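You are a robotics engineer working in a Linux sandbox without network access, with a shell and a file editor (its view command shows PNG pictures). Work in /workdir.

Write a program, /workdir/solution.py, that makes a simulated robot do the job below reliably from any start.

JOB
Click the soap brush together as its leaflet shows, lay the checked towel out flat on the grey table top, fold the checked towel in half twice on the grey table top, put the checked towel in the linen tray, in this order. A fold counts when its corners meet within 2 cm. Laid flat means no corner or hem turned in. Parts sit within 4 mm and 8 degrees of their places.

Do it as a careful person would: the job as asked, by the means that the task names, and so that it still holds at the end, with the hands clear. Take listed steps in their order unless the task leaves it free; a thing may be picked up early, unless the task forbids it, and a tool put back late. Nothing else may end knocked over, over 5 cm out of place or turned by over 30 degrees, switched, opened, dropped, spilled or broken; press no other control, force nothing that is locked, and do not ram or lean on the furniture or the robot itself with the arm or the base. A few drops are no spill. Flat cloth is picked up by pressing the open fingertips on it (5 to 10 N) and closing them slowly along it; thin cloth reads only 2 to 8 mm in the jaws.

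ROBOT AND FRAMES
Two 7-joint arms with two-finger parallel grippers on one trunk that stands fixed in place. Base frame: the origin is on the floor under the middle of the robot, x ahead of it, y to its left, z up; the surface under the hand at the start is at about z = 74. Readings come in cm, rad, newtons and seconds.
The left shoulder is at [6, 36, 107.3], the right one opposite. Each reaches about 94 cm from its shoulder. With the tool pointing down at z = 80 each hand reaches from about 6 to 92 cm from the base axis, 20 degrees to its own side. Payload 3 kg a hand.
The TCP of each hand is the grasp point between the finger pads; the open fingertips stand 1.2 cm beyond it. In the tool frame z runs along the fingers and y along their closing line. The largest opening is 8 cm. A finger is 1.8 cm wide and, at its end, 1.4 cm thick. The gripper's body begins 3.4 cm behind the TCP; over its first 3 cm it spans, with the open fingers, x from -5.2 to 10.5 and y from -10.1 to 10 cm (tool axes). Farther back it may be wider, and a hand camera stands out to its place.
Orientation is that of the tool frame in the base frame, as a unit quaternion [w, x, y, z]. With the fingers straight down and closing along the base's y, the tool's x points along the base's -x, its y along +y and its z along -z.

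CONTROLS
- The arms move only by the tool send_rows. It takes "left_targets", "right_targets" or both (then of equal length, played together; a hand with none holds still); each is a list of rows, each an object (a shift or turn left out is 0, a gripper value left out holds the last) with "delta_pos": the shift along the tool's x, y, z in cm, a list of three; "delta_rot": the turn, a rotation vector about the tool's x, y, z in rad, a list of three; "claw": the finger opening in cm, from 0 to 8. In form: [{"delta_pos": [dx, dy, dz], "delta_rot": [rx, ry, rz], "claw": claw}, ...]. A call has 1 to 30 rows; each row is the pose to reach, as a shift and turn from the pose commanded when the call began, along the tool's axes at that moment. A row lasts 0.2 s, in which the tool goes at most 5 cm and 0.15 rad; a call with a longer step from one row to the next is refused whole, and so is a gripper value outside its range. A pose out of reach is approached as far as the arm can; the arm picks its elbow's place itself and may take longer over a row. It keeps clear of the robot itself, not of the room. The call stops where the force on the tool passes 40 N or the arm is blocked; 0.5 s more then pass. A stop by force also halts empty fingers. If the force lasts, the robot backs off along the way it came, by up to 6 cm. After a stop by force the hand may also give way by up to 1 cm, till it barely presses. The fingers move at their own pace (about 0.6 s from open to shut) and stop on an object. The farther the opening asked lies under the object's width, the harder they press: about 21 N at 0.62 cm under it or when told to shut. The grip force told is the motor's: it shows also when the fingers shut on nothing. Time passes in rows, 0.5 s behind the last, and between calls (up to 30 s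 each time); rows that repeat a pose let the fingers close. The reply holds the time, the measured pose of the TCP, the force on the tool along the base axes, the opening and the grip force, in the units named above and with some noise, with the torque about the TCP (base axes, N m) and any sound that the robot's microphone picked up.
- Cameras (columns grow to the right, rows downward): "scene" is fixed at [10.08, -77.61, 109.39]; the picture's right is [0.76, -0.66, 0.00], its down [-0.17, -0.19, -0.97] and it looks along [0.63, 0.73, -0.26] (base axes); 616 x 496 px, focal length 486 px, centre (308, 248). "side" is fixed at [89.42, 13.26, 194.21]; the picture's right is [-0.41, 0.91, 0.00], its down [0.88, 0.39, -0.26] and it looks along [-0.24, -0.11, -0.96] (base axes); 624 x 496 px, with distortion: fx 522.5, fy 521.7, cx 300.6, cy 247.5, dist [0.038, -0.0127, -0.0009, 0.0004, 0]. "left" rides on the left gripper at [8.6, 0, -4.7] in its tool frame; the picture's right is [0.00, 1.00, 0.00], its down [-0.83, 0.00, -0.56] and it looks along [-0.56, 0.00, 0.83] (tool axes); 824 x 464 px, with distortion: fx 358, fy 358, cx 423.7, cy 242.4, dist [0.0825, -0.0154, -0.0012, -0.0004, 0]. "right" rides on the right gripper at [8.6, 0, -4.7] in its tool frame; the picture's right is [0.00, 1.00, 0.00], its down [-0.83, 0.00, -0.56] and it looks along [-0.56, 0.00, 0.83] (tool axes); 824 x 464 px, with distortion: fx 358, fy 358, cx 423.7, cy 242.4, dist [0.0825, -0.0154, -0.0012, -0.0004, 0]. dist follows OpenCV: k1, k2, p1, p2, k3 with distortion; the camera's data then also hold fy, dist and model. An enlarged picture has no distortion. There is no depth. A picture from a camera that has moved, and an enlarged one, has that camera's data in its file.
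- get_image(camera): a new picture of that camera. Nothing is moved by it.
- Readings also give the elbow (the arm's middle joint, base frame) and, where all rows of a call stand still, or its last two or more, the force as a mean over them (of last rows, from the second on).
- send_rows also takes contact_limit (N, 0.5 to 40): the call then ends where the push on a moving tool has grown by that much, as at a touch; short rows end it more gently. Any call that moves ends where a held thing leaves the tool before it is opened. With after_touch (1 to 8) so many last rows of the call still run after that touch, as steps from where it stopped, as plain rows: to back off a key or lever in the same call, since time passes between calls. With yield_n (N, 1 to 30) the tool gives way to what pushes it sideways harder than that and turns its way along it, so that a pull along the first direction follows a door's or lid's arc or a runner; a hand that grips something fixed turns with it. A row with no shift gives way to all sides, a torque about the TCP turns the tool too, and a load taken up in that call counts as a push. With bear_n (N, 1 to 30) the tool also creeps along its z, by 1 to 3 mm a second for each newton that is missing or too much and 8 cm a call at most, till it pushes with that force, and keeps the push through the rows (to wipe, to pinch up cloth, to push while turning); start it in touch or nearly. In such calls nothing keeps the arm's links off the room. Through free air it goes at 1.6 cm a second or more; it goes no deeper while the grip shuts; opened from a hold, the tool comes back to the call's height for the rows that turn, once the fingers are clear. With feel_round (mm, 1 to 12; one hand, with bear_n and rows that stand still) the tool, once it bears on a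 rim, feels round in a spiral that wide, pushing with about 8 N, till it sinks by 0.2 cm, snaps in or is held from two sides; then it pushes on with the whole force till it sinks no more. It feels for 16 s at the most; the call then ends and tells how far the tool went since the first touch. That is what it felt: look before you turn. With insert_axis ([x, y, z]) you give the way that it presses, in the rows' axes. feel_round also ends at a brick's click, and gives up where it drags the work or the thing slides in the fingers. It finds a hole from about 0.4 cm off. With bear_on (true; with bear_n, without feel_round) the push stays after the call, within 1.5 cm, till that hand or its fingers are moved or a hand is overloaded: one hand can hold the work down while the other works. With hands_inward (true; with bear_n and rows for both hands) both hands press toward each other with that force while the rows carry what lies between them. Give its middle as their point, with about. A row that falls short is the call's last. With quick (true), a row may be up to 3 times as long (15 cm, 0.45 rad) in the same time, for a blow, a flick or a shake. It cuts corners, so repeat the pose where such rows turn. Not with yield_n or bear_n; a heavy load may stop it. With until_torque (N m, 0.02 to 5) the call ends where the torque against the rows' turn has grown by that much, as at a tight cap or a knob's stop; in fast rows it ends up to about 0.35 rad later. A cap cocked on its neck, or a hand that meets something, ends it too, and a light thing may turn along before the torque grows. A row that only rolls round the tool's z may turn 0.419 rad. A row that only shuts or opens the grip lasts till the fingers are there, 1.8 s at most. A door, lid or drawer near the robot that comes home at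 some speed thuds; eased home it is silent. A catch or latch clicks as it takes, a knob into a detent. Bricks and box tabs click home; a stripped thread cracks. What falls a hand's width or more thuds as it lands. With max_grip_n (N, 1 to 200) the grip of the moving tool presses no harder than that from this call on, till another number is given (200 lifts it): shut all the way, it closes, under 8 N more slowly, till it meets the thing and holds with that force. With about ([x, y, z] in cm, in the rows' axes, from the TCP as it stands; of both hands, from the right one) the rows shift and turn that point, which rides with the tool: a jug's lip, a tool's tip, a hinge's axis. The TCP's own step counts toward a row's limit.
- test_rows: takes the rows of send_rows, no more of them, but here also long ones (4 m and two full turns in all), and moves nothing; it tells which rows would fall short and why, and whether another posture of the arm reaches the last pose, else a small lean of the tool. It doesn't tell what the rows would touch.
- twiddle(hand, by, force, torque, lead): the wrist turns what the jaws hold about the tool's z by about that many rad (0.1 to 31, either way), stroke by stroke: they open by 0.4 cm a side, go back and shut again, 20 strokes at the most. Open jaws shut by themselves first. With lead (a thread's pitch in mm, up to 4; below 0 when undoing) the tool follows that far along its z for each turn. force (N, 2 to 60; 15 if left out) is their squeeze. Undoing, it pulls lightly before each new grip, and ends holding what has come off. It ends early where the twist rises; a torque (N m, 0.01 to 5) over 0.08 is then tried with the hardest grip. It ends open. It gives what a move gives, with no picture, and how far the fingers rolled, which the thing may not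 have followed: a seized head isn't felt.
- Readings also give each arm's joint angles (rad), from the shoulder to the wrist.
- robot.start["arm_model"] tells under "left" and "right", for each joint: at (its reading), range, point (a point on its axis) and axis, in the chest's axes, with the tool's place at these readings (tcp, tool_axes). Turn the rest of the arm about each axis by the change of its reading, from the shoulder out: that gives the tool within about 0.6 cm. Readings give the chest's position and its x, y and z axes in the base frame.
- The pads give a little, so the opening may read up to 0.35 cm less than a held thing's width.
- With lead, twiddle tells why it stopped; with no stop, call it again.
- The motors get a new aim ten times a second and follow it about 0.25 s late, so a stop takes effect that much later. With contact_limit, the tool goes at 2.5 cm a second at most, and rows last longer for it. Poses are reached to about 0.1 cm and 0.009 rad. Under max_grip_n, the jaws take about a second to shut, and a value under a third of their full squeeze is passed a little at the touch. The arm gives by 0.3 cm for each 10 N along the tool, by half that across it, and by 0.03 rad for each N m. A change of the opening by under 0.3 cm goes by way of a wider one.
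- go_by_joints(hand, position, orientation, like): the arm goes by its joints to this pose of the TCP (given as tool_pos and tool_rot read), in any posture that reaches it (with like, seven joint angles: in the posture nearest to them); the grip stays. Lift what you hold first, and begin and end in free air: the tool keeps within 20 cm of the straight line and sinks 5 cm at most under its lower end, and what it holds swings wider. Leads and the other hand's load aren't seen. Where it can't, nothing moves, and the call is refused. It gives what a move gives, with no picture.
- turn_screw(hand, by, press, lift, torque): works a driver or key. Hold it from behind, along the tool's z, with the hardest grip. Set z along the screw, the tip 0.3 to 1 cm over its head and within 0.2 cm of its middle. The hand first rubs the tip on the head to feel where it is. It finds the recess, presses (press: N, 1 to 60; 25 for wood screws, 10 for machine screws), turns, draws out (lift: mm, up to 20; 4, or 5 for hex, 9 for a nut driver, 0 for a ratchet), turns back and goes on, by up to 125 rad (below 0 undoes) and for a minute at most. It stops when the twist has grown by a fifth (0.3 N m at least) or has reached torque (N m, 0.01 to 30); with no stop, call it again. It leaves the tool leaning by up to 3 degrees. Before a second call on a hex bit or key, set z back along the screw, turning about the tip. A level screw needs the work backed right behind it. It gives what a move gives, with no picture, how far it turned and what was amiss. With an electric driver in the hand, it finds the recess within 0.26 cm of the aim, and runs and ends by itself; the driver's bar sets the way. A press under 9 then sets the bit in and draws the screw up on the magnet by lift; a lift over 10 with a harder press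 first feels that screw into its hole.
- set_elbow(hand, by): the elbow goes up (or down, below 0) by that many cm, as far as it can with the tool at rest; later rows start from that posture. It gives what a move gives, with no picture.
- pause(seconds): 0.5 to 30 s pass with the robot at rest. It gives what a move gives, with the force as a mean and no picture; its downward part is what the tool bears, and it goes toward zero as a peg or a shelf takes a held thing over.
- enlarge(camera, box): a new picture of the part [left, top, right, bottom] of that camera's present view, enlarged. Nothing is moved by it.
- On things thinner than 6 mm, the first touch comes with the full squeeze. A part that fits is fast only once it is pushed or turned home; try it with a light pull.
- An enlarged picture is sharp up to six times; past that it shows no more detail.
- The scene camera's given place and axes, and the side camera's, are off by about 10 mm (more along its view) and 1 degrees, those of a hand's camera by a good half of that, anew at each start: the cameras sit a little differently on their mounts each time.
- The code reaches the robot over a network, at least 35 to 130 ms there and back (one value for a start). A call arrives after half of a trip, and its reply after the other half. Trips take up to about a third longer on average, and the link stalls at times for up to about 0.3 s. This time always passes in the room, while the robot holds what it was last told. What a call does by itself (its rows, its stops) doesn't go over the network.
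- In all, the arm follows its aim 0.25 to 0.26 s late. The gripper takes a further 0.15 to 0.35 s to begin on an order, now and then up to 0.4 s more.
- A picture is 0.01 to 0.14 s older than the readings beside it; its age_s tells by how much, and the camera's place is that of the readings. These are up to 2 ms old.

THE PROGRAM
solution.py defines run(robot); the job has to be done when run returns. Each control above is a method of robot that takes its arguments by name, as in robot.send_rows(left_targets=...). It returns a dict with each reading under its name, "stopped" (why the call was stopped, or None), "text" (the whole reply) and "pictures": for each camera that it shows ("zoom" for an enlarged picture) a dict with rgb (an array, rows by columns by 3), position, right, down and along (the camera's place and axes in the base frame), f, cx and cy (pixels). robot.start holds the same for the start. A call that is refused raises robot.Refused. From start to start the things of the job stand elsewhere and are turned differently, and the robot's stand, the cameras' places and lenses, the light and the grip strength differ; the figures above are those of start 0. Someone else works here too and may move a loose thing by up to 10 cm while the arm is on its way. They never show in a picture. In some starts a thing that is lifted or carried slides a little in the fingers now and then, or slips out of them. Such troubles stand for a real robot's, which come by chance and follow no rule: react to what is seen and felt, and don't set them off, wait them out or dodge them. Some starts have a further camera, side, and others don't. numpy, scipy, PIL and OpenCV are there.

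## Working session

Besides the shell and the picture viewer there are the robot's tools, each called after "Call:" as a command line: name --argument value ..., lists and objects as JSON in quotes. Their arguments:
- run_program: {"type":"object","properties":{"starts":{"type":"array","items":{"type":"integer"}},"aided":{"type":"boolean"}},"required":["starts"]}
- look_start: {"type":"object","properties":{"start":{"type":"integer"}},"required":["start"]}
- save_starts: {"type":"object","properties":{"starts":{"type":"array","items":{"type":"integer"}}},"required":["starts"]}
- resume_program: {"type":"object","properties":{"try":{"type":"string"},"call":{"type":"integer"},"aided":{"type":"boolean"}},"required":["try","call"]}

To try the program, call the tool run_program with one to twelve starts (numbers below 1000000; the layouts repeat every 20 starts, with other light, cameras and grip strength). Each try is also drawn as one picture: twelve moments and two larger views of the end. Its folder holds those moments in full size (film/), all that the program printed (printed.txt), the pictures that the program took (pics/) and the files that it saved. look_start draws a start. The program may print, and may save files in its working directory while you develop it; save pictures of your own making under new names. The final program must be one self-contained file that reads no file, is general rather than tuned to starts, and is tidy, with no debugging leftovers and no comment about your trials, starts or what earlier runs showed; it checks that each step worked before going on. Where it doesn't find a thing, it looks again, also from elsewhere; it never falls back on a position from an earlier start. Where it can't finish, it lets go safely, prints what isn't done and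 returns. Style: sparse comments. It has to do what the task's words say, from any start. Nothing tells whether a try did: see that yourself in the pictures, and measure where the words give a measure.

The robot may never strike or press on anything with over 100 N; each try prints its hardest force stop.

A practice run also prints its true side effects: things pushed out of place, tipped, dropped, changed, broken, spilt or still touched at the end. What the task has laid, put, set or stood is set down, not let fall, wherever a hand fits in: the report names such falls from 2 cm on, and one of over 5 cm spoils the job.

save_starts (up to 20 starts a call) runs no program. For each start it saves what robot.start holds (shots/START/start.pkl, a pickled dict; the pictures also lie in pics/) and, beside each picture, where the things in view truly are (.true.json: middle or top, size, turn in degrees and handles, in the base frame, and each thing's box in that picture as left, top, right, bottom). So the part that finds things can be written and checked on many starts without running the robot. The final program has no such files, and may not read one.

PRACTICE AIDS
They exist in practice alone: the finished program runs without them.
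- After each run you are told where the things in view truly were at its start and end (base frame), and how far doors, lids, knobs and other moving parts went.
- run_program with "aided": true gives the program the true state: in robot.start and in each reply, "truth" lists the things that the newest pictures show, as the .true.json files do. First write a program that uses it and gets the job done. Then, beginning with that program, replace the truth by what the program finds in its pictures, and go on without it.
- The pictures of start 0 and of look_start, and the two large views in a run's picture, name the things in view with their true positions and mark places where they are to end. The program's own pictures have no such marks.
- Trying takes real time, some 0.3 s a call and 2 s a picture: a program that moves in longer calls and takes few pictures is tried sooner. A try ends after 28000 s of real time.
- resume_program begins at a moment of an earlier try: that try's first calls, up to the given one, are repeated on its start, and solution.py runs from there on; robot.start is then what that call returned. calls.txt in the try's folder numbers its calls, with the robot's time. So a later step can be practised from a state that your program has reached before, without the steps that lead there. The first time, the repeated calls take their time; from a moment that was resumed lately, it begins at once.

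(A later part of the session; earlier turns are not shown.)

```bash
cd /workdir && cat src/a_base.py src/b_cam.py src/c_site.py
```

```text
import contextlib
import functools
import itertools
import math

import cv2
import numpy as np
from scipy import ndimage, optimize
from scipy.spatial.transform import Rotation

HANDS = ("left", "right")
OTHER = {"left": "right", "right": "left"}
SIDE = {"left": 1.0, "right": -1.0}
DOWN = np.diag([-1.0, 1.0, -1.0])
UP = np.array([0.0, 0.0, 1.0])
TABLE = 74.0
TIP = 1.2
ARM_LENGTH, WRIST_OFFSET, WRIST_BACK = 71.9, 8.8, 20.7
WRIST_PLAY = 2.7
EASY_POSTURE = [0.0, 0.2, 0.0, 1.8, 0.0, 1.6, 0.0]
CAMERA, CAMERA_AXIS = np.array([8.6, 0.0, -4.7]), np.array([-0.563, 0.0, 0.826])


class Failed(Exception):
    """A step could not be done."""


class Lost(Exception):
    """A thing is not where it was seen, or not held as planned; the step can be tried again."""


class Missed(Lost):
    """The fingers shut on nothing."""


def unit(v):
    v = np.asarray(v, float)
    return v / np.maximum(np.linalg.norm(v, axis=-1, keepdims=True), 1e-9)


def dist(a, b):
    return float(np.linalg.norm(np.asarray(a, float) - np.asarray(b, float)))


def at(xy, z):
    return np.array([xy[0], xy[1], z], float)


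def heading(angle):
    return np.array([math.cos(angle), math.sin(angle)])


def bearing(v):
    return math.atan2(v[1], v[0])


def left_of(v):
    return np.array([-v[1], v[0]])


def frame(angle):
    """Columns: the direction at this bearing and the one to its left."""
    return np.column_stack([heading(angle), left_of(heading(angle))])


def lattice(xs, ys, zs):
    return np.array(list(itertools.product(xs, ys, zs)), float)


def circle(radius, z, count=48):
    return np.array([at(radius * heading(a), z) for a in np.arange(count) * 2 * math.pi / count])


def resampled(path, run, steps):
    return np.column_stack([np.interp(steps, run, c) for c in path.T])


def lengths_along(path):
    return np.concatenate([[0], np.cumsum(np.linalg.norm(np.diff(path, axis=0), axis=1))])


def wrap(angle, period=2 * math.pi):
    return (angle + period / 2) % period - period / 2


def turn(vector):
    return Rotation.from_rotvec(np.asarray(vector, float)).as_matrix()


def rotvec(matrix):
    return Rotation.from_matrix(matrix).as_rotvec()


def down(yaw=0.0, pitch=0.0):
    """Fingers down, turned by yaw; a positive pitch swings the tips ahead."""
    return turn([0, 0, yaw]) @ turn([0, -pitch, 0]) @ DOWN


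class Arms:
    """Moves both hands to poses given in the base frame."""

    def __init__(self, robot):
        self.robot = robot
        self.last = robot.start
        self.heard = ""
        chest = np.array(robot.start["chest position"], float)
        self.shoulder = {h: chest + robot.start["arm_model"][h]["point"][0] for h in HANDS}

    def pos(self, hand):
        return np.array(self.last[hand + "_tool_pos"], float)

    def rot(self, hand):
        w, x, y, z = self.last[hand + "_tool_rot"]
        return Rotation.from_quat([x, y, z, w]).as_matrix()

    def pose(self, hand):
        return self.pos(hand), self.rot(hand)

    def width(self, hand):
        return float(self.last[hand + "_gripper_width"])

    def force(self, hand):
        return np.array(self.last.get(hand + "_mean force", self.last[hand + "_contact_force"]), float)

    def slack(self, hand, position, rotation):
        """How far the arm is from being stretched at this pose."""
        arm = np.asarray(position, float) - WRIST_BACK * rotation[:, 2] - self.shoulder[hand]
        along = arm @ rotation[:, 2]
        return ARM_LENGTH - math.hypot(along, math.sqrt(arm @ arm - along ** 2) - WRIST_OFFSET)

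    def leaned(self, hand, position, rotation, spare=2.0):
        """The pose with the tool leaned outward just enough to reach it."""
        axis = unit(np.cross(np.asarray(position, float) - self.shoulder[hand], UP))
        for lean in np.arange(0, 1.1, 0.03):
            tilted = turn(lean * axis) @ rotation
            if self.slack(hand, position, tilted) > spare:
                break
        return np.asarray(position, float), tilted

    def wrist(self, hand, position, yaw):
        """How far the last joint is from the middle of its range when the tool is turned to this yaw."""
        return wrap(yaw - bearing(position[:2] - self.shoulder[hand][:2]) + SIDE[hand] * math.pi / 4)

    def way(self, hand, start, end):
        """The poses from one to another, turning the way round that the wrist allows."""
        ends = []
        for position, rotation in (start, end):
            tilt = unit(np.cross(-UP, rotation[:, 2])) * math.acos(np.clip(-rotation[2, 2], -1, 1))
            yaw = bearing(-(turn(-tilt) @ rotation)[:, 0])
            ends.append(np.array([*position, *tilt, self.wrist(hand, position, yaw) - self.wrist(hand, position, 0)]))

        def pose(share):
            v = ends[0] + share * (ends[1] - ends[0])
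            return v[:3], turn(v[3:6]) @ down(v[6])

        return pose

    def send(self, rows, **options):
        """Plays rows of (position, rotation, opening or None); returns why they stopped, if they did."""
        count = max(len(r) for r in rows.values())
        for first in range(0, count, 30):
            targets = {}
            for hand, poses in rows.items():
                p0, r0 = self.pose(hand) if first == 0 else poses[first - 1][:2]
                targets[hand + "_targets"] = out = []
                for p, r, claw in poses[first:first + 30]:
                    out.append({"delta_pos": (r0.T @ (p - p0)).tolist(), "delta_rot": rotvec(r0.T @ r).tolist()})
                    if claw is not None:
                        out[-1]["claw"] = float(np.clip(claw, 0, 8))
            self.last = self.robot.send_rows(**targets, **options)
            self.heard += str(self.last.get("heard", ""))
            if self.last["stopped"]:
                return self.last["stopped"]
            if "bear_n" not in options and any(dist(r[:first + 30][-1][0], self.pos(h)) > 1.5 for h, r in rows.items()):
                return "the hand fell short of its aim"
        return None

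    def move(self, *legs, speed=22.0, spin=0.7, claw=None, hold=0, **options):
        """Each leg maps hands to a position or to (position, rotation); the legs run one after another."""
        hands = [h for h in HANDS if any(h in leg for leg in legs)]
        now = {h: self.pose(h) for h in hands}
        rows = {h: [] for h in hands}
        for leg in legs:
            goal = dict(now)
            for h, g in leg.items():
                goal[h] = (np.asarray(g[0], float), g[1]) if isinstance(g, tuple) else (np.asarray(g, float), now[h][1])
            ways = {h: self.way(h, now[h], goal[h]) for h in hands}
            seconds = 0.01
            for way in ways.values():
                for (p0, r0), (p1, r1) in itertools.pairwise(map(way, np.linspace(0, 1, 7))):
                    seconds = max(seconds, 6 * dist(p0, p1) / speed, 6 * np.linalg.norm(rotvec(r0.T @ r1)) / spin)
            steps = math.ceil(seconds / 0.2)
            for h in hands:
                rows[h] += [(*ways[h](k / steps), (claw or {}).get(h)) for k in range(1, steps + 1)]
            now = goal
        return self.send({h: r + [r[-1]] * hold for h, r in rows.items()}, **options)

    def go(self, hand, *stops, claw=None, **options):
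        return self.move(*({hand: s} for s in stops), claw={hand: claw}, **options)

    def grip(self, hands, *openings, **options):
        return self.send({h: [(*self.pose(h), w) for w in openings] for h in hands}, **options)

    def unwind(self, hand, position, rotation):
        """Goes to a pose by the joints, if the arm fell short of it or is wound up at the shoulder."""
        joints = self.last[hand + "_joint angles"]
        if abs(joints[0]) > 1.3 or abs(joints[2]) > 0.7 or dist(self.pos(hand), position) > 3:
            with contextlib.suppress(self.robot.Refused):
                self.last = self.robot.go_by_joints(hand=hand, position=position.tolist(), like=EASY_POSTURE,
                                                    orientation=np.roll(Rotation.from_matrix(rotation).as_quat(), 1).tolist())

    def wait(self, seconds):
        self.last = self.robot.pause(seconds=seconds)


class View:
    """A picture with the place of its camera; mount corrects that place (shift and turn, camera axes)."""

    def __init__(self, picture, mount=None):
        self.rgb = np.asarray(picture["rgb"], np.uint8)
        self.lens = np.array([[picture["f"], 0, picture["cx"] - 0.5],
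                              [0, picture.get("fy", picture["f"]), picture["cy"] - 0.5], [0, 0, 1]], float)
        self.warp = np.array(picture.get("dist", np.zeros(5)), float)
        self.told = (np.array(picture["position"], float),
                     np.array([picture["right"], picture["down"], picture["along"]], float).T)
        self.clear = np.ones(self.rgb.shape[:2], np.uint8)
        self.remount(np.zeros(6) if mount is None else mount)

    def remount(self, mount):
        self.eye = self.told[0] + self.told[1] @ mount[:3]
        self.axes = self.told[1] @ turn(mount[3:])

    def pixels(self, points):
        q = (np.asarray(points, float) - self.eye) @ self.axes
        x, y = (np.clip(q[..., i] / np.maximum(q[..., 2], 1e-3), -1.5, 1.5) for i in (0, 1))
        k1, k2, p1, p2, k3 = self.warp
        rr = x * x + y * y
        gain = 1 + rr * (k1 + rr * (k2 + rr * k3))
        u = x * gain + 2 * p1 * x * y + p2 * (rr + 2 * x * x)
        v = y * gain + p1 * (rr + 2 * y * y) + 2 * p2 * x * y
        return np.stack([self.lens[0, 0] * u + self.lens[0, 2], self.lens[1, 1] * v + self.lens[1, 2]], -1)

    def own_rays(self, pixels):
        flat = cv2.undistortPointsIter(np.asarray(pixels, float).reshape(-1, 1, 2), self.lens, self.warp, None, None,
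                                       (cv2.TERM_CRITERIA_COUNT, 20, 0)).reshape(-1, 2)
        rays = np.column_stack([flat, np.ones(len(flat))])
        return rays / np.linalg.norm(rays, axis=1, keepdims=True)

    def rays(self, pixels):
        return self.own_rays(pixels) @ self.axes.T

    def hide(self, points):
        """Marks the outline of a convex body as not to be looked at."""
        if ((points - self.eye) @ self.axes[:, 2]).min() > 0.5:
            cv2.fillConvexPoly(self.clear, cv2.convexHull(self.pixels(points).astype(np.int32)), 0)

    def tones(self):
        return np.dstack(tones(self.rgb))

    def sample(self, points):
        """The tones at a table of points, and whether each is in sight."""
        uv = self.pixels(points).astype(np.float32).reshape(-1, points.shape[-2], 2)
        return (cv2.remap(self.tones, uv, None, cv2.INTER_LINEAR, borderMode=cv2.BORDER_REPLICATE).reshape(points.shape),
                cv2.remap(self.clear, uv, None, cv2.INTER_NEAREST).reshape(points.shape[:-1]) > 0)

    def edges(self, points, outward, tone=None):
        """For each row of points, how plainly an edge runs along it (at most 1), and the share of it in sight."""
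        (inside, a), (outside, b) = self.sample(points - outward), self.sample(points + outward)
        step = 10 * np.linalg.norm(inside - outside, axis=-1) if tone is None else (inside - outside) @ np.array(tone)
        seen = a & b
        return (seen * step / (1 + np.abs(step))).sum(-1) / np.maximum(seen.sum(-1), 0.5 * seen.shape[-1]), seen.mean(-1)

    def slide(self, point, z):
        """The point at height z on the line of sight through the given one."""
        ray = np.asarray(point, float) - self.eye
        return self.eye + ray * ((z - self.eye[2]) / ray[..., 2:])


def meet(eyes, rays):
    """The points nearest to bundles of lines; both arrays are (points, lines, 3)."""
    across = np.eye(3) - rays[..., :, None] * rays[..., None, :]
    return np.linalg.solve(across.sum(1) + 1e-9 * np.eye(3), (across @ eyes[..., None]).sum(1))[..., 0]


def match_features(views):
    """Pairs of sight lines to the same spots: (view, view, own ray, own ray) as arrays."""
    sift = cv2.SIFT_create(900, contrastThreshold=0.025)
    found = []
    for view in views:
        keys, codes = sift.detectAndCompute(cv2.cvtColor(view.rgb, cv2.COLOR_RGB2GRAY), None)
        found.append((view.own_rays(np.array([k.pt for k in keys]) - 0.25), codes) if len(keys) > 9 else None)
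    pairs = []
    for i, j in itertools.combinations([k for k, f in enumerate(found) if f], 2):
        base = unit(views[j].eye - views[i].eye)
        normals = np.cross(base, found[i][0] @ views[i].axes.T)
        normals /= np.linalg.norm(normals, axis=1, keepdims=True)
        near = (np.abs(normals @ (found[j][0] @ views[j].axes.T).T) < 0.06).astype(np.uint8)
        for two in cv2.BFMatcher().knnMatch(found[i][1], found[j][1], 2, near):
            if len(two) == 2 and two[0].distance < 0.7 * two[1].distance:
                pairs.append((i, j, found[i][0][two[0].queryIdx], found[j][0][two[0].trainIdx]))
    return [np.array(column) for column in zip(*pairs)]


def fit_mounts(views, owners):
    """Finds how the hand cameras sit, so that sight lines meet. Returns the mounts and the points seen."""
    pairs = match_features(views)
    if not pairs or len(pairs[0]) < 60:
        raise Failed("the hand cameras see too little to be aligned")
    index = np.column_stack(pairs[:2])
    own = np.stack(pairs[2:], 1)

    def lines(x):
        for view, hand in zip(views, owners):
            view.remount(x[:6] if hand == "left" else x[6:])
        axes = np.array([v.axes for v in views])[index]
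        return np.array([v.eye for v in views])[index], (axes @ own[..., None])[..., 0]

    def gaps(x):
        eyes, rays = lines(x)
        base = eyes[:, 1] - eyes[:, 0]
        n0, n1 = np.cross(base, rays[:, 0]), np.cross(base, rays[:, 1])
        return 358 * (n0 * rays[:, 1]).sum(1) / np.sqrt((n0 ** 2).sum(1) + (n1 ** 2).sum(1))

    prior = 0.3 / np.tile([0.5, 0.5, 0.5, 0.01, 0.01, 0.01], 2)
    x = np.zeros(12)
    for scale in (3.0, 1.0, 0.4):
        x = optimize.least_squares(lambda v: np.concatenate([gaps(v), prior * v]), x, loss="cauchy", f_scale=scale,
                                   x_scale=1 / prior, max_nfev=15).x
    eyes, rays = lines(x)
    sound = (np.abs(gaps(x)) < 0.7) & ((rays[:, 0] * rays[:, 1]).sum(1) < 0.99)
    return {"left": x[:6], "right": x[6:]}, meet(eyes[sound], rays[sound])


class Plan:
    """A picture redrawn on a level plane as seen from above, x upward and y to the left."""

    def __init__(self, view, middle, half, z, cell=0.1):
        self.view, self.z, self.cell = view, z, cell
        self.origin = np.asarray(middle, float)[:2] + half
        rows, cols = np.mgrid[:int(2 * half[0] / cell), :int(2 * half[1] / cell)]
        self.xy = np.stack([self.origin[0] - cell * rows, self.origin[1] - cell * cols], -1)
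        uv = view.pixels(np.dstack([self.xy, np.full(rows.shape, z)])).astype(np.float32)
        self.rgb = cv2.remap(view.rgb, uv, None, cv2.INTER_LINEAR, borderMode=cv2.BORDER_REPLICATE)
        self.seen = cv2.remap(view.clear, uv, None, cv2.INTER_NEAREST) > 0

    def place(self, pixels):
        return self.origin - self.cell * np.asarray(pixels, float)[..., ::-1]

    def pixel(self, places):
        return ((self.origin - np.asarray(places, float)[..., :2]) / self.cell)[..., ::-1]

    def sample(self, layer, places):
        p = self.pixel(places)
        return ndimage.map_coordinates(np.asarray(layer, np.float32), [p[..., 1], p[..., 0]], order=1)


def disc(radius):
    size = 2 * int(round(radius)) + 1
    return cv2.getStructuringElement(cv2.MORPH_ELLIPSE, (size, size))


def clearance(mask):
    """Each pixel's distance from the mask."""
    return cv2.distanceTransform((~mask).astype(np.uint8), cv2.DIST_L2, 5)


def closed(mask, radius):
    return clearance(clearance(mask) > radius) > radius


def opened(mask, radius):
    return cv2.morphologyEx(mask.astype(np.uint8), cv2.MORPH_OPEN, disc(radius)) > 0


def blobs(mask, least=1):
    """The connected pieces of a mask, largest first."""
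    count, labels, stats, _ = cv2.connectedComponentsWithStats(mask.astype(np.uint8))
    order = sorted(range(1, count), key=lambda k: -stats[k, cv2.CC_STAT_AREA])
    return [labels == k for k in order[:25] if stats[k, cv2.CC_STAT_AREA] >= least]


def blur(layer, sigma):
    return cv2.GaussianBlur(np.asarray(layer, np.float32), (0, 0), sigma)


def tones(rgb, sigma=0.8):
    """Brightness, greenness and warmth on a log scale, on which shading changes only the first."""
    r, g, b = np.moveaxis(np.log(blur(rgb, sigma) + 3), -1, 0)
    return (r + g + b) / 3, g - (r + b) / 2, r - b


def spread_over(layer, known, sigma):
    """A smooth continuation of a layer from where it is known."""
    small = [cv2.resize(np.float32(a), None, fx=0.125, fy=0.125, interpolation=cv2.INTER_AREA)
             for a in (layer * known, known)]
    level = float(np.median(layer[known])) if known.any() else float(np.median(layer))
    field = (blur(small[0], sigma / 8) + 1e-3 * level) / (blur(small[1], sigma / 8) + 1e-3)
    return cv2.resize(field, layer.shape[::-1])


class Eyes:
    """Takes pictures with the hand cameras."""

    SIGHT = unit([-0.44, 0.0, 0.90])

    def __init__(self, robot, arms):
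        self.robot, self.arms = robot, arms
        self.mounts = {h: np.zeros(6) for h in HANDS}
        self.first = {h: (robot.start["pictures"][h], *arms.pose(h)) for h in HANDS}

    def pose_for(self, hand, target, distance, yaw=0.0, pitch=-0.45):
        """A pose from which the target is seen clear of the fingers, from as steep as the arm allows."""
        for lean in np.arange(pitch, 0.9, 0.05):
            rotation = down(yaw, lean)
            position = np.asarray(target, float) - rotation @ (CAMERA + distance * self.SIGHT)
            if self.arms.slack(hand, position, rotation) > 3.0:
                break
        return position, rotation

    def look(self, hand, points=None):
        """A view from this hand, enlarged to the given points if there are any."""
        position, rotation = self.arms.pose(hand)
        if points is None:
            picture = self.robot.get_image(camera=hand)["pictures"][hand]
        else:
            picture, p0, r0 = self.first[hand]
            uv = View(picture, self.mounts[hand]).pixels((points - position) @ rotation @ r0.T + p0)
            size = np.array(picture["rgb"].shape[1::-1])
            low = np.clip(uv.min(0), 0, size - 80)
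            high = np.clip(uv.max(0), low + 80, size)
            picture = self.robot.enlarge(camera=hand, box=[int(v) for v in (*low, *high)])["pictures"]["zoom"]
        view = View(picture, self.mounts[hand])
        for side in (-1, 1):
            inner = self.arms.width(hand) / 2 - 0.2
            finger = np.vstack([lattice((-1.1, 1.1), (inner, inner + 1.9), (-0.5, TIP + 0.1)),
                                lattice((-1.3, 1.3), (inner, inner + 3.6), (-3.4,))])
            view.hide(finger * [1, side, 1] @ rotation.T + position)
        position, rotation = self.arms.pose(OTHER[hand])
        view.hide(lattice((-5, 5), (-10.5, 10.5), (-12, -3)) @ rotation.T + position)
        return view


TRAY_HALF, TRAY_RIM, TRAY_FLOOR = np.array([15.25, 11.25]), 2.8, 0.6
REST_HALF, REST_HEIGHT = np.array([3.7, 2.2]), 0.7
LEAFLET_HALF, LEAFLET_HEIGHT, LEAFLET_LEAN = 21.0, 26.5, math.radians(30)
HAND_BODY = np.vstack([lattice((-3.2, 0, 3.2), np.linspace(-10.1, 10.1, 7), (-3.4, -10)),
                       lattice((-5.2,), (-4, 0, 4), (-4, -9)),
                       lattice((7, 10.5), (-1.6, 1.6), (-3.4, -8)),
                       lattice((-5, 5), (-5, 5), (-15, -22))])


def box_gap(excess):
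    """The distance from a box, given how far a point lies beyond each pair of its faces."""
    return np.linalg.norm(np.maximum(excess, 0), axis=-1) + np.minimum(excess.max(-1), 0)


class Site:
    """The table and what stands on it. Boxes are (middle, bearing), posts are (middle, radius, height)."""

    def __init__(self, front, left, tray, leaflet):
        self.front, self.left, self.tray, self.leaflet = front, left, tray, leaflet
        self.rest = None
        self.posts = {}

    def on_table(self, xy):
        return (xy[..., 0] > self.front - 0.6) & (xy[..., 1] < self.left + 0.6)

    def gaps(self, points, but=()):
        """Each point's distance from the nearest thing on the table."""
        xy, height = points[..., :2], points[..., 2:] - TABLE
        excess = [np.concatenate([np.linalg.norm(xy - place, axis=-1, keepdims=True) - radius, height - top], -1)
                  for name, (place, radius, top) in self.posts.items() if name not in but]
        for name, box, half, top in (("tray", self.tray, TRAY_HALF, TRAY_RIM), ("rest", self.rest, REST_HALF, REST_HEIGHT)):
            if box and name not in but:
                excess.append(np.concatenate([np.abs((xy - box[0]) @ frame(box[1])) - half, height - top], -1))
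        local = (xy - self.leaflet[0]) @ frame(self.leaflet[1])
        face = height * math.sin(LEAFLET_LEAN) - local[..., :1] * math.cos(LEAFLET_LEAN)
        excess.append(np.concatenate([face, np.abs(local[..., 1:]) - LEAFLET_HALF, height - LEAFLET_HEIGHT], -1))
        return np.min([box_gap(e) for e in excess], axis=0)

    def room_for(self, position, rotation, opening, but=()):
        """The hand's distance from the things on the table, and that of its body from the table."""
        fingers = np.vstack([lattice((-0.9, 0.9), (-opening / 2 - 1.4, 0, opening / 2 + 1.4), (TIP,)),
                             lattice((-1, 1), (-opening / 2 - 2.8, opening / 2 + 2.8), (-2,))])
        body = HAND_BODY @ rotation.T + position
        return min(self.gaps(np.vstack([body, fingers @ rotation.T + position]), but).min(), body[:, 2].min() - TABLE)

    def screen(self, view):
        """Hides the leaflet and the posts in a view."""
        for place, radius, top in self.posts.values():
            view.hide(at(place, TABLE) + np.vstack([circle(radius + 0.6, 0), circle(min(radius, 2.7) + 0.6, top)]))
        back = LEAFLET_HEIGHT * math.tan(LEAFLET_LEAN)
        view.hide(np.array([at(self.leaflet[0] + frame(self.leaflet[1]) @ [x, side * (LEAFLET_HALF + 0.7)], TABLE + z)
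                            for x, z in ((-0.5, 0), (20, 0), (back - 0.5, LEAFLET_HEIGHT + 0.7)) for side in (-1, 1)]))
        return view
```

```bash
cd /workdir && cat dev.py full.py tw.sh cyc.sh mm.sh pl.sh ed.py; cat /tmp/m2.py; ls; ls runs | tail -20
```

```text
import sys,glob,time,pickle,json
for _f in sorted(glob.glob('/workdir/src/*.py')):
    exec(compile(open(_f).read(),_f,'exec'))
np.set_printoptions(precision=2,suppress=True,linewidth=200)
T0=time.time()
def truth(r):
    return {t['name']:t for t in r.get('truth',[])}
def log(A,tag,hands=HANDS):
    r=A.last
    extra=[l for l in r['text'].split('\n') if not l.startswith(('left_','right_','chest','time','left joints','right joints'))]
    print(f"[{time.time()-T0:.0f}|{r['time']}] {tag}", *(f"{h[0]}:{r[h+'_tool_pos']} w{r[h+'_gripper_width']} g{r[h+'_grip_force']} F{A.force(h)}" for h in hands), [e[:150] for e in extra] or '')
def pj(c,p):
    d=np.array(p)-c['position']; z=d@c['along']
    return c['cx']+c['f']*(d@c['right'])/z, c['cy']+c['f']*(d@c['down'])/z, z
def zoom(robot,cam,p,half,c=None):
    c=c or robot.get_image(camera=cam)['pictures'][cam]
    u,v,z=pj(c,p); h=half*c['f']/z
    H,W=c['rgb'].shape[:2]
    return robot.enlarge(camera=cam,box=[int(max(0,u-h)),int(max(0,v-h)),int(min(W,u+h)),int(min(H,v+h))])
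import builtins,os
_LOG=open('log.txt','a',buffering=1) if '/runs/' in os.getcwd() else sys.stdout
def print(*a,**k): builtins.print(*a,file=_LOG,**k)
def tw(r):
    t=truth(r).get('checked towel')
    return t and (t['own_corners'],t['lies_open'])
def loadpic(f):
    d=json.load(open(f[:-4]+'.json')); d['rgb']=cv2.imread(f)[:,:,::-1].copy(); return d

CAM=np.array([8.6,0,-4.7]); ALONG=np.array([-0.563,0,0.826])
def viewpose(target,d,yaw,pitch,roll=0):
    R=turn([roll,0,0])@down(yaw,pitch)
    return (np.array(target)-d*(R@ALONG)-R@CAM,R)
_N=[0]
def snap(A,h,tag,box=None,mount=None):
    r=A.robot.get_image(camera=h) if box is None else A.robot.enlarge(camera=h,box=box)
    p=r['pictures'][h if box is None else 'zoom']; _N[0]+=1
    os.makedirs('d',exist_ok=True); n=f'd/{_N[0]:03d}_{tag}_{h}'
    cv2.imwrite(n+'.png',p['rgb'][:,:,::-1])
    d={k:(v.tolist() if hasattr(v,'tolist') else v) for k,v in p.items() if k!='rgb'}
    d['last']={k:v for k,v in A.last.items() if k.startswith(('left_','right_'))}; d['truth']=r.get('truth')
    json.dump(d,open(n+'.json','w'))
    TR.update(truth(r))
    return View(p,mount)
TR={}

class Spy:
    """wraps robot: logs every call, saves pictures with truth"""
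    def __init__(s,robot): s.r=robot; s.start=robot.start; s.Refused=robot.Refused; s.last=robot.start; s.n=0; TR.update(truth(robot.start))
    def __getattr__(s,name):
        f=getattr(s.r,name)
        def call(**k):
            import inspect
            s.n+=1; r=f(**k); TR.update(truth(r))
            who=[fr.function for fr in inspect.stack(0)[1:7] if fr.function not in('send','move','go','grip','carry','look','run','<module>','_run_code','_run_module_as_main','wrapped','g')][:2]
            if 'left_tool_pos' in r:
                s.last=r
                hs=[h for h in HANDS if h+'_targets' in k] or HANDS
                extra=[l[:110] for l in r['text'].split('\n') if not l.startswith(('left_','right_','chest','time','left joints','right joints'))]
                extra=['touch' if 'as much as was asked' in e else e for e in extra]
                print(f"{s.n} [{time.time()-T0:.0f}|{r['time']}] {'<'.join(who)}", *(f"{h[0]}:{np.round(r[h+'_tool_pos'],1).tolist()} w{r[h+'_gripper_width']} g{r[h+'_grip_force']:.0f} F{np.round(r[h+'_contact_force']).astype(int).tolist()}".replace(', ',',') for h in hs), *extra)
            for cam,p in r.get('pictures',{}).items():
                os.makedirs('d',exist_ok=True); n=f"d/{s.n:03d}_{who[-1] if who else 'run'}_{k['camera']}"
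                cv2.imwrite(n+'.png',p['rgb'][:,:,::-1])
                d={a:(v.tolist() if hasattr(v,'tolist') else v) for a,v in p.items() if a!='rgb'}
                d['last']={a:v for a,v in s.last.items() if a.startswith(('left_','right_'))}; d['truth']=r.get('truth')
                json.dump(d,open(n+'.json','w')); CUR[0]=n
                if tw(r) and 'towel' in SHOW and tw(r)!=CUR[1]: print('     truth',str(tw(r)).replace(', ',',')); CUR[1]=tw(r)
            return r
        return call
CUR=['d/000',None]; SHOW={'towel'}
def drawcloth(c):
    im=c.plan.rgb[:,:,::-1].copy(); im[~c.plan.seen]//=2
    for p in c.plan.pixel(c.outline[::4]): cv2.circle(im,tuple(np.int32(p).tolist()),0,(255,0,255),-1)
    for k in c.corners():
        a,b=(tuple(np.int32(c.plan.pixel(p)).tolist()) for p in (k.place,k.place+3*k.inward))
        cv2.line(im,a,b,(0,0,255),1); cv2.putText(im,f'{k.flaw:.1f}',a,0,0.5,(255,0,0),2)
    return im
def hook():
    ci=Cloth.__init__
    def wrapped(self,plan,*a,**k):
        ci(self,plan,*a,**k); im=drawcloth(self)
        if len(self.outline)>100:
            h=Sheet(self.outline); print(f'     sheet mid {h.middle} L{h.lengths} W{h.widths} rag {h.ragged:.1f} blunt {h.blunt:.1f} area {self.area:.0f}')
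        if 'checked towel' in TR:
            for i,p in enumerate(TR['checked towel']['own_corners']):
                q=tuple(np.int32(plan.pixel(plan.view.slide(p,plan.z))).tolist()); cv2.circle(im,q,5,(0,255,255),1); cv2.putText(im,str(i),(q[0]-16,q[1]+14),0,0.5,(0,255,255),2)
        cv2.imwrite(CUR[0]+'_plan.jpg',im)
        np.savez_compressed(CUR[0]+'_plan.npz',rgb=plan.rgb,seen=plan.seen,origin=plan.origin,cell=plan.cell,z=plan.z,eye=plan.view.eye)
    Cloth.__init__=wrapped
def TrueSite():
    tb=TR['grey table top']['top']; t=TR['linen tray']; tray=(np.array(t.get('top',t.get('centre'))[:2]),math.radians(t['yaw']+90))
    t=TR['soap brush leaflet']; a=math.radians(t['yaw']+90)
    s=Site(tb[0]-30.75,tb[1]+48,tray,(np.array(t['centre'][:2])-9.9*heading(a),a))
    t=TR['ring rest']; s.rest=(np.array(t['centre'][:2]),math.radians(t['yaw']+90))
    for n,t in TR.items():
        if n in('brush dish','bristle head','soap chamber','push top'): s.posts[n]=(np.array(t['centre'][:2]),max(t['size'][:2])/2,t['foot_top_z'][1]-74)
    return s
def xcal(A,E):
    V=[E.look(h) for h in HANDS]
    A.move({h:at(A.pos(h),108) for h in HANDS})
    for x,y,d,yaw,pitch,roll in [(78,12,60,0.3,0.3,0),(68,0,50,0.9,0.0,0.15),(64,0,50,-0.3,-0.45,0.55),(58,18,50,-0.6,-0.8,0.15),(52,26,56,0,-0.55,0),(70,22,62,0,-0.35,0)]:
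        A.move({h:viewpose([x,SIDE[h]*y,74],d,-SIDE[h]*yaw,pitch,-SIDE[h]*roll) for h in HANDS},hold=1)
        V+=[E.look(h) for h in HANDS]
    E.mounts,P=fit_mounts(V,HANDS*7); print('mounts',E.mounts); pickle.dump(E.mounts,open(f'/workdir/cache/m{NUM}.pkl','wb'))
def sidepic(robot,p,half=28):
    return zoom(robot,'scene',p,half,robot.start['pictures'].get('scene'))

import re,traceback
sys.path.insert(0,'/workdir')
NUM=int((re.findall(r'start(\d+)',os.getcwd()) or [0])[-1])
def prime(robot,cal=True):
    """works both from a start and from a resumed moment"""
    import lay
    TR.update(lay.layout(NUM)); TR.update(json.load(open('/workdir/cache/leaf.json')).get(str(NUM%20),{}))
    hook(); R=Spy(robot)
    if 'arm_model' not in robot.start or 'left' not in robot.start.get('pictures',{}) or 'right' not in robot.start.get('pictures',{}):
        st=dict(R.pause(seconds=0.5)); st['arm_model']=pickle.load(open(f'/workdir/shots/{NUM%20}/start.pkl','rb'))['arm_model']
        st['pictures']={h:R.get_image(camera=h)['pictures'][h] for h in HANDS}; R.start=st
    A=Arms(R); E=Eyes(R,A); f=f'/workdir/cache/m{NUM}.pkl'
    if os.path.exists(f): E.mounts=pickle.load(open(f,'rb'))
    elif cal: xcal(A,E)
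    return R,A,E
def guarded(f):
    def run(robot):
        try: f(robot)
        except Exception: print(traceback.format_exc()[-900:])
    return run
def clear_parts(A):
    """dev: shove everything that is in the towel's way to the left edge"""
    S=TrueSite(); lim=S.tray[0][1]+13+48
    for name,z,w in (('push top',1.5,6),('soap chamber',2.6,8),('bristle head',4.2,6),('brush dish',2.3,4)):
        p,r,top=S.posts[name]
        if p[1]-r>lim+3: continue
        c=lattice(S.front+np.arange(5,34),S.left-np.arange(r+0.5,14),(74,)); ok=S.gaps(c,(name,))>r+1.5
        to=c[np.argmax(c[:,1]-100*~ok-0.01*abs(c[:,0]-p[0]))][:2]; off=np.array([-3.7*(r>4),0])
        rot=A.leaned('left',at(max(p,to,key=lambda q:q[0])+off,74+z+8),down(-1.57))[1]
        A.go('left',(at(p+off,86),rot),at(p+off,74+z),claw=w); A.grip(['left'],0,max_grip_n=25)
        A.go('left',at(p+off,80+z),at(to+off,80+z),at(to+off,74+z)); A.grip(['left'],min(w,A.width('left')+1.5)); A.go('left',at(to+off,86))
        TR[name]['centre'][:2]=to.tolist(); S.posts[name]=(to,r,top)
def own(R):
    R.get_image(camera='scene'); return np.array(TR['checked towel']['own_corners'])
def variant():
    n=int(open('/workdir/cache/n').read()); open('/workdir/cache/n','w').write(str(n+1)); print('VARIANT',n); return n
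def spread():
    C=np.array(TR['checked towel']['own_corners'])[:,:2]
    return f"01 {C[1]-C[0]} 32 {C[2]-C[3]} 30 {C[0]-C[3]} 21 {C[1]-C[2]} max {max(dist(a,b) for a in C for b in C):.1f}"
def traced(obj,*names):
    for n in names:
        def g(*a,f=getattr(obj,n),n=n,**k):
            v=f(*a,**k); print('   ',n,'->',v); return v
        setattr(obj,n,g)
DEBUG={}
def loadview(f,mounts=None):
    d=loadpic(f); d={k:(np.array(v) if isinstance(v,list) and k!='truth' else v) for k,v in d.items()}
    L=d['last']; hand=min(HANDS,key=lambda h:dist(L[h+'_tool_pos'],d['position']))
    class FA(Arms):
        def __init__(s): s.last=L
    class FR:
        def get_image(s,camera): return {'pictures':{camera:d}}
    E=Eyes.__new__(Eyes); E.arms=FA(); E.robot=FR(); E.mounts=mounts or {h:np.zeros(6) for h in HANDS}
    v=E.look(hand); v.hand=hand; v.truth={t['name']:t for t in d['truth'] or []}; v.arms=E.arms; return v
def surveyed(n):
    d=f"/workdir/runs/0{22 if n<10 else 23}_start{n}"; fs=sorted(glob.glob(d+'/d/*xcal*.png'))
    V=[loadview(f) for f in fs]; c=f'/workdir/cache/sv{n}.pkl'
    if not os.path.exists(c): pickle.dump(fit_mounts(V,[v.hand for v in V]),open(c,'wb'))
    M,P=pickle.load(open(c,'rb')); import lay; T=lay.layout(n); T.update(json.load(open('/workdir/cache/leaf.json')).get(str(n),{}))
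    for v in V: v.remount(M[v.hand]); T.update(v.truth)
    return V,M,P,T
def DEBUG_PRINT(*a): print('   >',*(round(float(v),2) if isinstance(v,(float,np.floating)) else v for v in a))
def brush_truth(R):
    for c in('left','scene'): R.get_image(camera=c)
    d=np.array(TR['brush dish']['centre']); ok=True; out=[]
    for n,z in(('bristle head',76.95),('brush seal',77.9),('soap chamber',80.4),('push top',82.95)):
        e=np.array(TR[n]['centre'])-at(d,z); ok&=np.linalg.norm(e)<0.33 and min(TR[n]['tilt'],180-TR[n]['tilt'])<5; out.append(f"{e.round(2).tolist()}/{TR[n]['tilt']}")
    print('RES brush',ok,d,*out)
def begin(robot):
    import lay
    TR.update(lay.layout(NUM)); hook(); R=Spy(robot); A=Arms(R); E=Eyes(R,A); S,V=survey(A,E)
    pickle.dump(E.mounts,open(f'/workdir/cache/m{NUM}.pkl','wb')); return R,A,E,S,V
def save_site(S):
    pickle.dump(dict(front=S.front,left=S.left,tray=S.tray,leaflet=S.leaflet,rest=S.rest,dish=S.posts.get(DISH)),open(f'/workdir/cache/site{NUM}.pkl','wb'))
def load_site():
    d=pickle.load(open(f'/workdir/cache/site{NUM}.pkl','rb')); S=Site(d['front'],d['left'],d['tray'],d['leaflet']); S.rest=d['rest']; S.posts={DISH:d['dish']}; return S
def DEBUG_STAGE(stage,h,T):
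    t=TR.get('checked towel'); out=''
    if t:
        C=np.array(t['own_corners']); out=f"open {t['lies_open']}"; m=max(dist(a,b) for a in C for b in C)
        if m<7: out+=f" SPREAD {m:.1f} {((C[:,:2]-C[:,:2].mean(0))@h.left).round(1)}"
        elif dist(C[0],C[1])+dist(C[2],C[3])<12: out+=f" PAIRS {(C[1]-C[0])[:2].round(1)} {(C[2]-C[3])[:2].round(1)}"
    neat=f"mid{(h.middle-T.room).round(0)} L{h.lengths.round(1)} W{h.widths.round(1)} r{h.ragged:.1f} b{h.blunt:.1f} a{h.area/47/33:.3f}" if h.ragged<3.5 and h.blunt<4.5 else ''
    print(f"STAGE {stage} @{CUR[0][2:5]} {neat} {out}")
exec(open('/workdir/dev.py').read())
@guarded
def run(robot):
    SHOW.clear(); R,A,E,S,V=begin(robot); B=Brush(A,E,S); T=Towel(A,E,S)
    B.assemble(V,T.spot(0,LONG/2)); save_site(S); print('RES calls',R.n); SHOW.add('towel')
    T.sight_tray(); T.choose_room(); print('RES room',T.room.round())
    T.stow(); print('RES DONE')
#!/bin/bash
cd /workdir; for d in runs/$1_start${2:-*}; do echo "== $d $(tail -12 $d/log.txt | grep -oE '\[[0-9]+\|[0-9.]+\]' | tail -1)"; sed -n '/RES room/,$p' $d/log.txt | grep -E "^STAGE|^RES|   > |Error|Failed:|reach|passed its|other arm|unwind" | sed -E 's/^([0-9]+) \[[^]]*\] ([a-z_<]*).*(out of reach|passed its limit|other arm).*/\1 \2 \3/; s/^([0-9]+) .*(unwind).*/\1 \2/; s/np.float64//g; s/(\.[0-9])[0-9]{3,}/\1/g; s/pinched //; s/corner \[/c[/; s/^   > //; s/\. / /g; s/\.\]/]/g; s/passed its limit/40N/' | tr -s ' ' | tr '\n' ';' | sed 's/STAGE/\n S/g'; echo; done
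#!/bin/bash
cd /workdir; d=$(ls -d runs/$1_*); grep -E "^CYCLE|^STAGE|LOST|   > |rror|reach|passed its|force on the tool" $d/log.txt | sed -E 's/^([0-9]+) \[[^]]*\] ([a-z_<]*).*(out of reach|force on the tool).*/\1 \2 \3/; s/np.float64//g; s/pinched True/p/; s/^   > //; s/.left.: //; s/.right.: //; s/d02.*//' | tr -s ' ' | tr '\n' ';' | sed 's/CYCLE/\nC/g'; echo
#!/bin/bash
# mm.sh cols w RUN...
cd /workdir; c=$1; w=$2; shift 2; fs=""; for r in "$@"; do ./cyc.sh $r; for f in $(ls runs/${r}_*/d/*.png | grep -v prime | awk '{a[NR]=$0} END{for(i=1+'${SKIP:-0}';i<=NR;i++) if(!(a[i]~/scene/ && a[i+1]~/scene/)) print a[i]}'); do p=${f%.png}_plan.jpg; [ -f $p ] && fs="$fs $p" || fs="$fs $f"; done; done; python3 mont.py v/a.jpg $c $w $fs; date
#!/bin/bash
# pl.sh RUN cols width start:call,call ...
cd /workdir; r=$1; c=$2; w=$3; shift 3; fs=""; for a in "$@"; do for k in $(echo ${a#*:} | tr ',' ' '); do fs="$fs $(ls runs/${r}_start${a%:*}/d/$(printf %03d $((10#$k)))_*plan.jpg)"; done; done; python3 mont.py v/a.jpg $c $w $fs
import re
class F:
    def __init__(s,n): s.p='/workdir/src/'+n+'.py'; s.s=open(s.p).read()
    def __enter__(s): return s
    def __exit__(s,t,*a):
        if t is None: open(s.p,'w').write(s.s)
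    def r(s,a,b,n=1):
        assert a in s.s,a; s.s=s.s.replace(a,b,n)
    def m(s,name,new,ind='    '):
        m=re.search(r'^'+ind+'def '+name+r'\(.*?\n(?=\n+ {0,%d}\S|\Z)'%len(ind),s.s,re.S|re.M); assert m,name
        s.s=s.s[:m.start()]+new.lstrip('\n')+s.s[m.end()+(0 if new else 1):]
exec(open('/workdir/dev.py').read())
from mont import mont
class P: pass
def plan(f):
    d=np.load(f); p=Plan.__new__(Plan); p.rgb,p.seen,p.origin,p.cell,p.z=d['rgb'],d['seen'],d['origin'],float(d['cell']),float(d['z'])
    r,c=np.mgrid[:p.seen.shape[0],:p.seen.shape[1]]; p.xy=np.stack([p.origin[0]-p.cell*r,p.origin[1]-p.cell*c],-1); return p
if __name__=='__main__':
  for f in sorted(glob.glob('runs/03[2468]*/d/*npz')):
    t={t['name']:t for t in json.load(open(f[:-9]+'.json'))['truth'] or []}.get('checked towel')
    if t and t['lies_open']>0.86:
        h=Sheet(Cloth(plan(f)).outline); C=np.array(t['own_corners'])[:,:2]
        print(f[5:22],t['lies_open'],h.lengths.round(1),h.widths.round(1),'%.1f %.1f'%(h.ragged,h.blunt),'area %.3f'%(Cloth(plan(f)).area/47/33),np.array([np.linalg.norm(C-c,axis=1).min() for c in h.corners]).round(1))
__pycache__
brief.sh
cache
cyc.sh
dev.py
ed.py
exp.py
full.py
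lay.py
mm.sh
mont.py
pics
pics.sh
pl.sh
runs
shots
show.sh
solution.py
src
start0
summ.py
t1.py
t2.py
t3.py
t4.py
t5.py
t6.py
tw.sh
v
053_start26
054_start30
055_start24
056_start24
057_start24
058_start24
059_start24
060_start24
061_start24
062_start24
063_start41
063_start42
063_start44
063_start46
063_start47
063_start48
063_start50
063_start51
064_start48
065_start51
```

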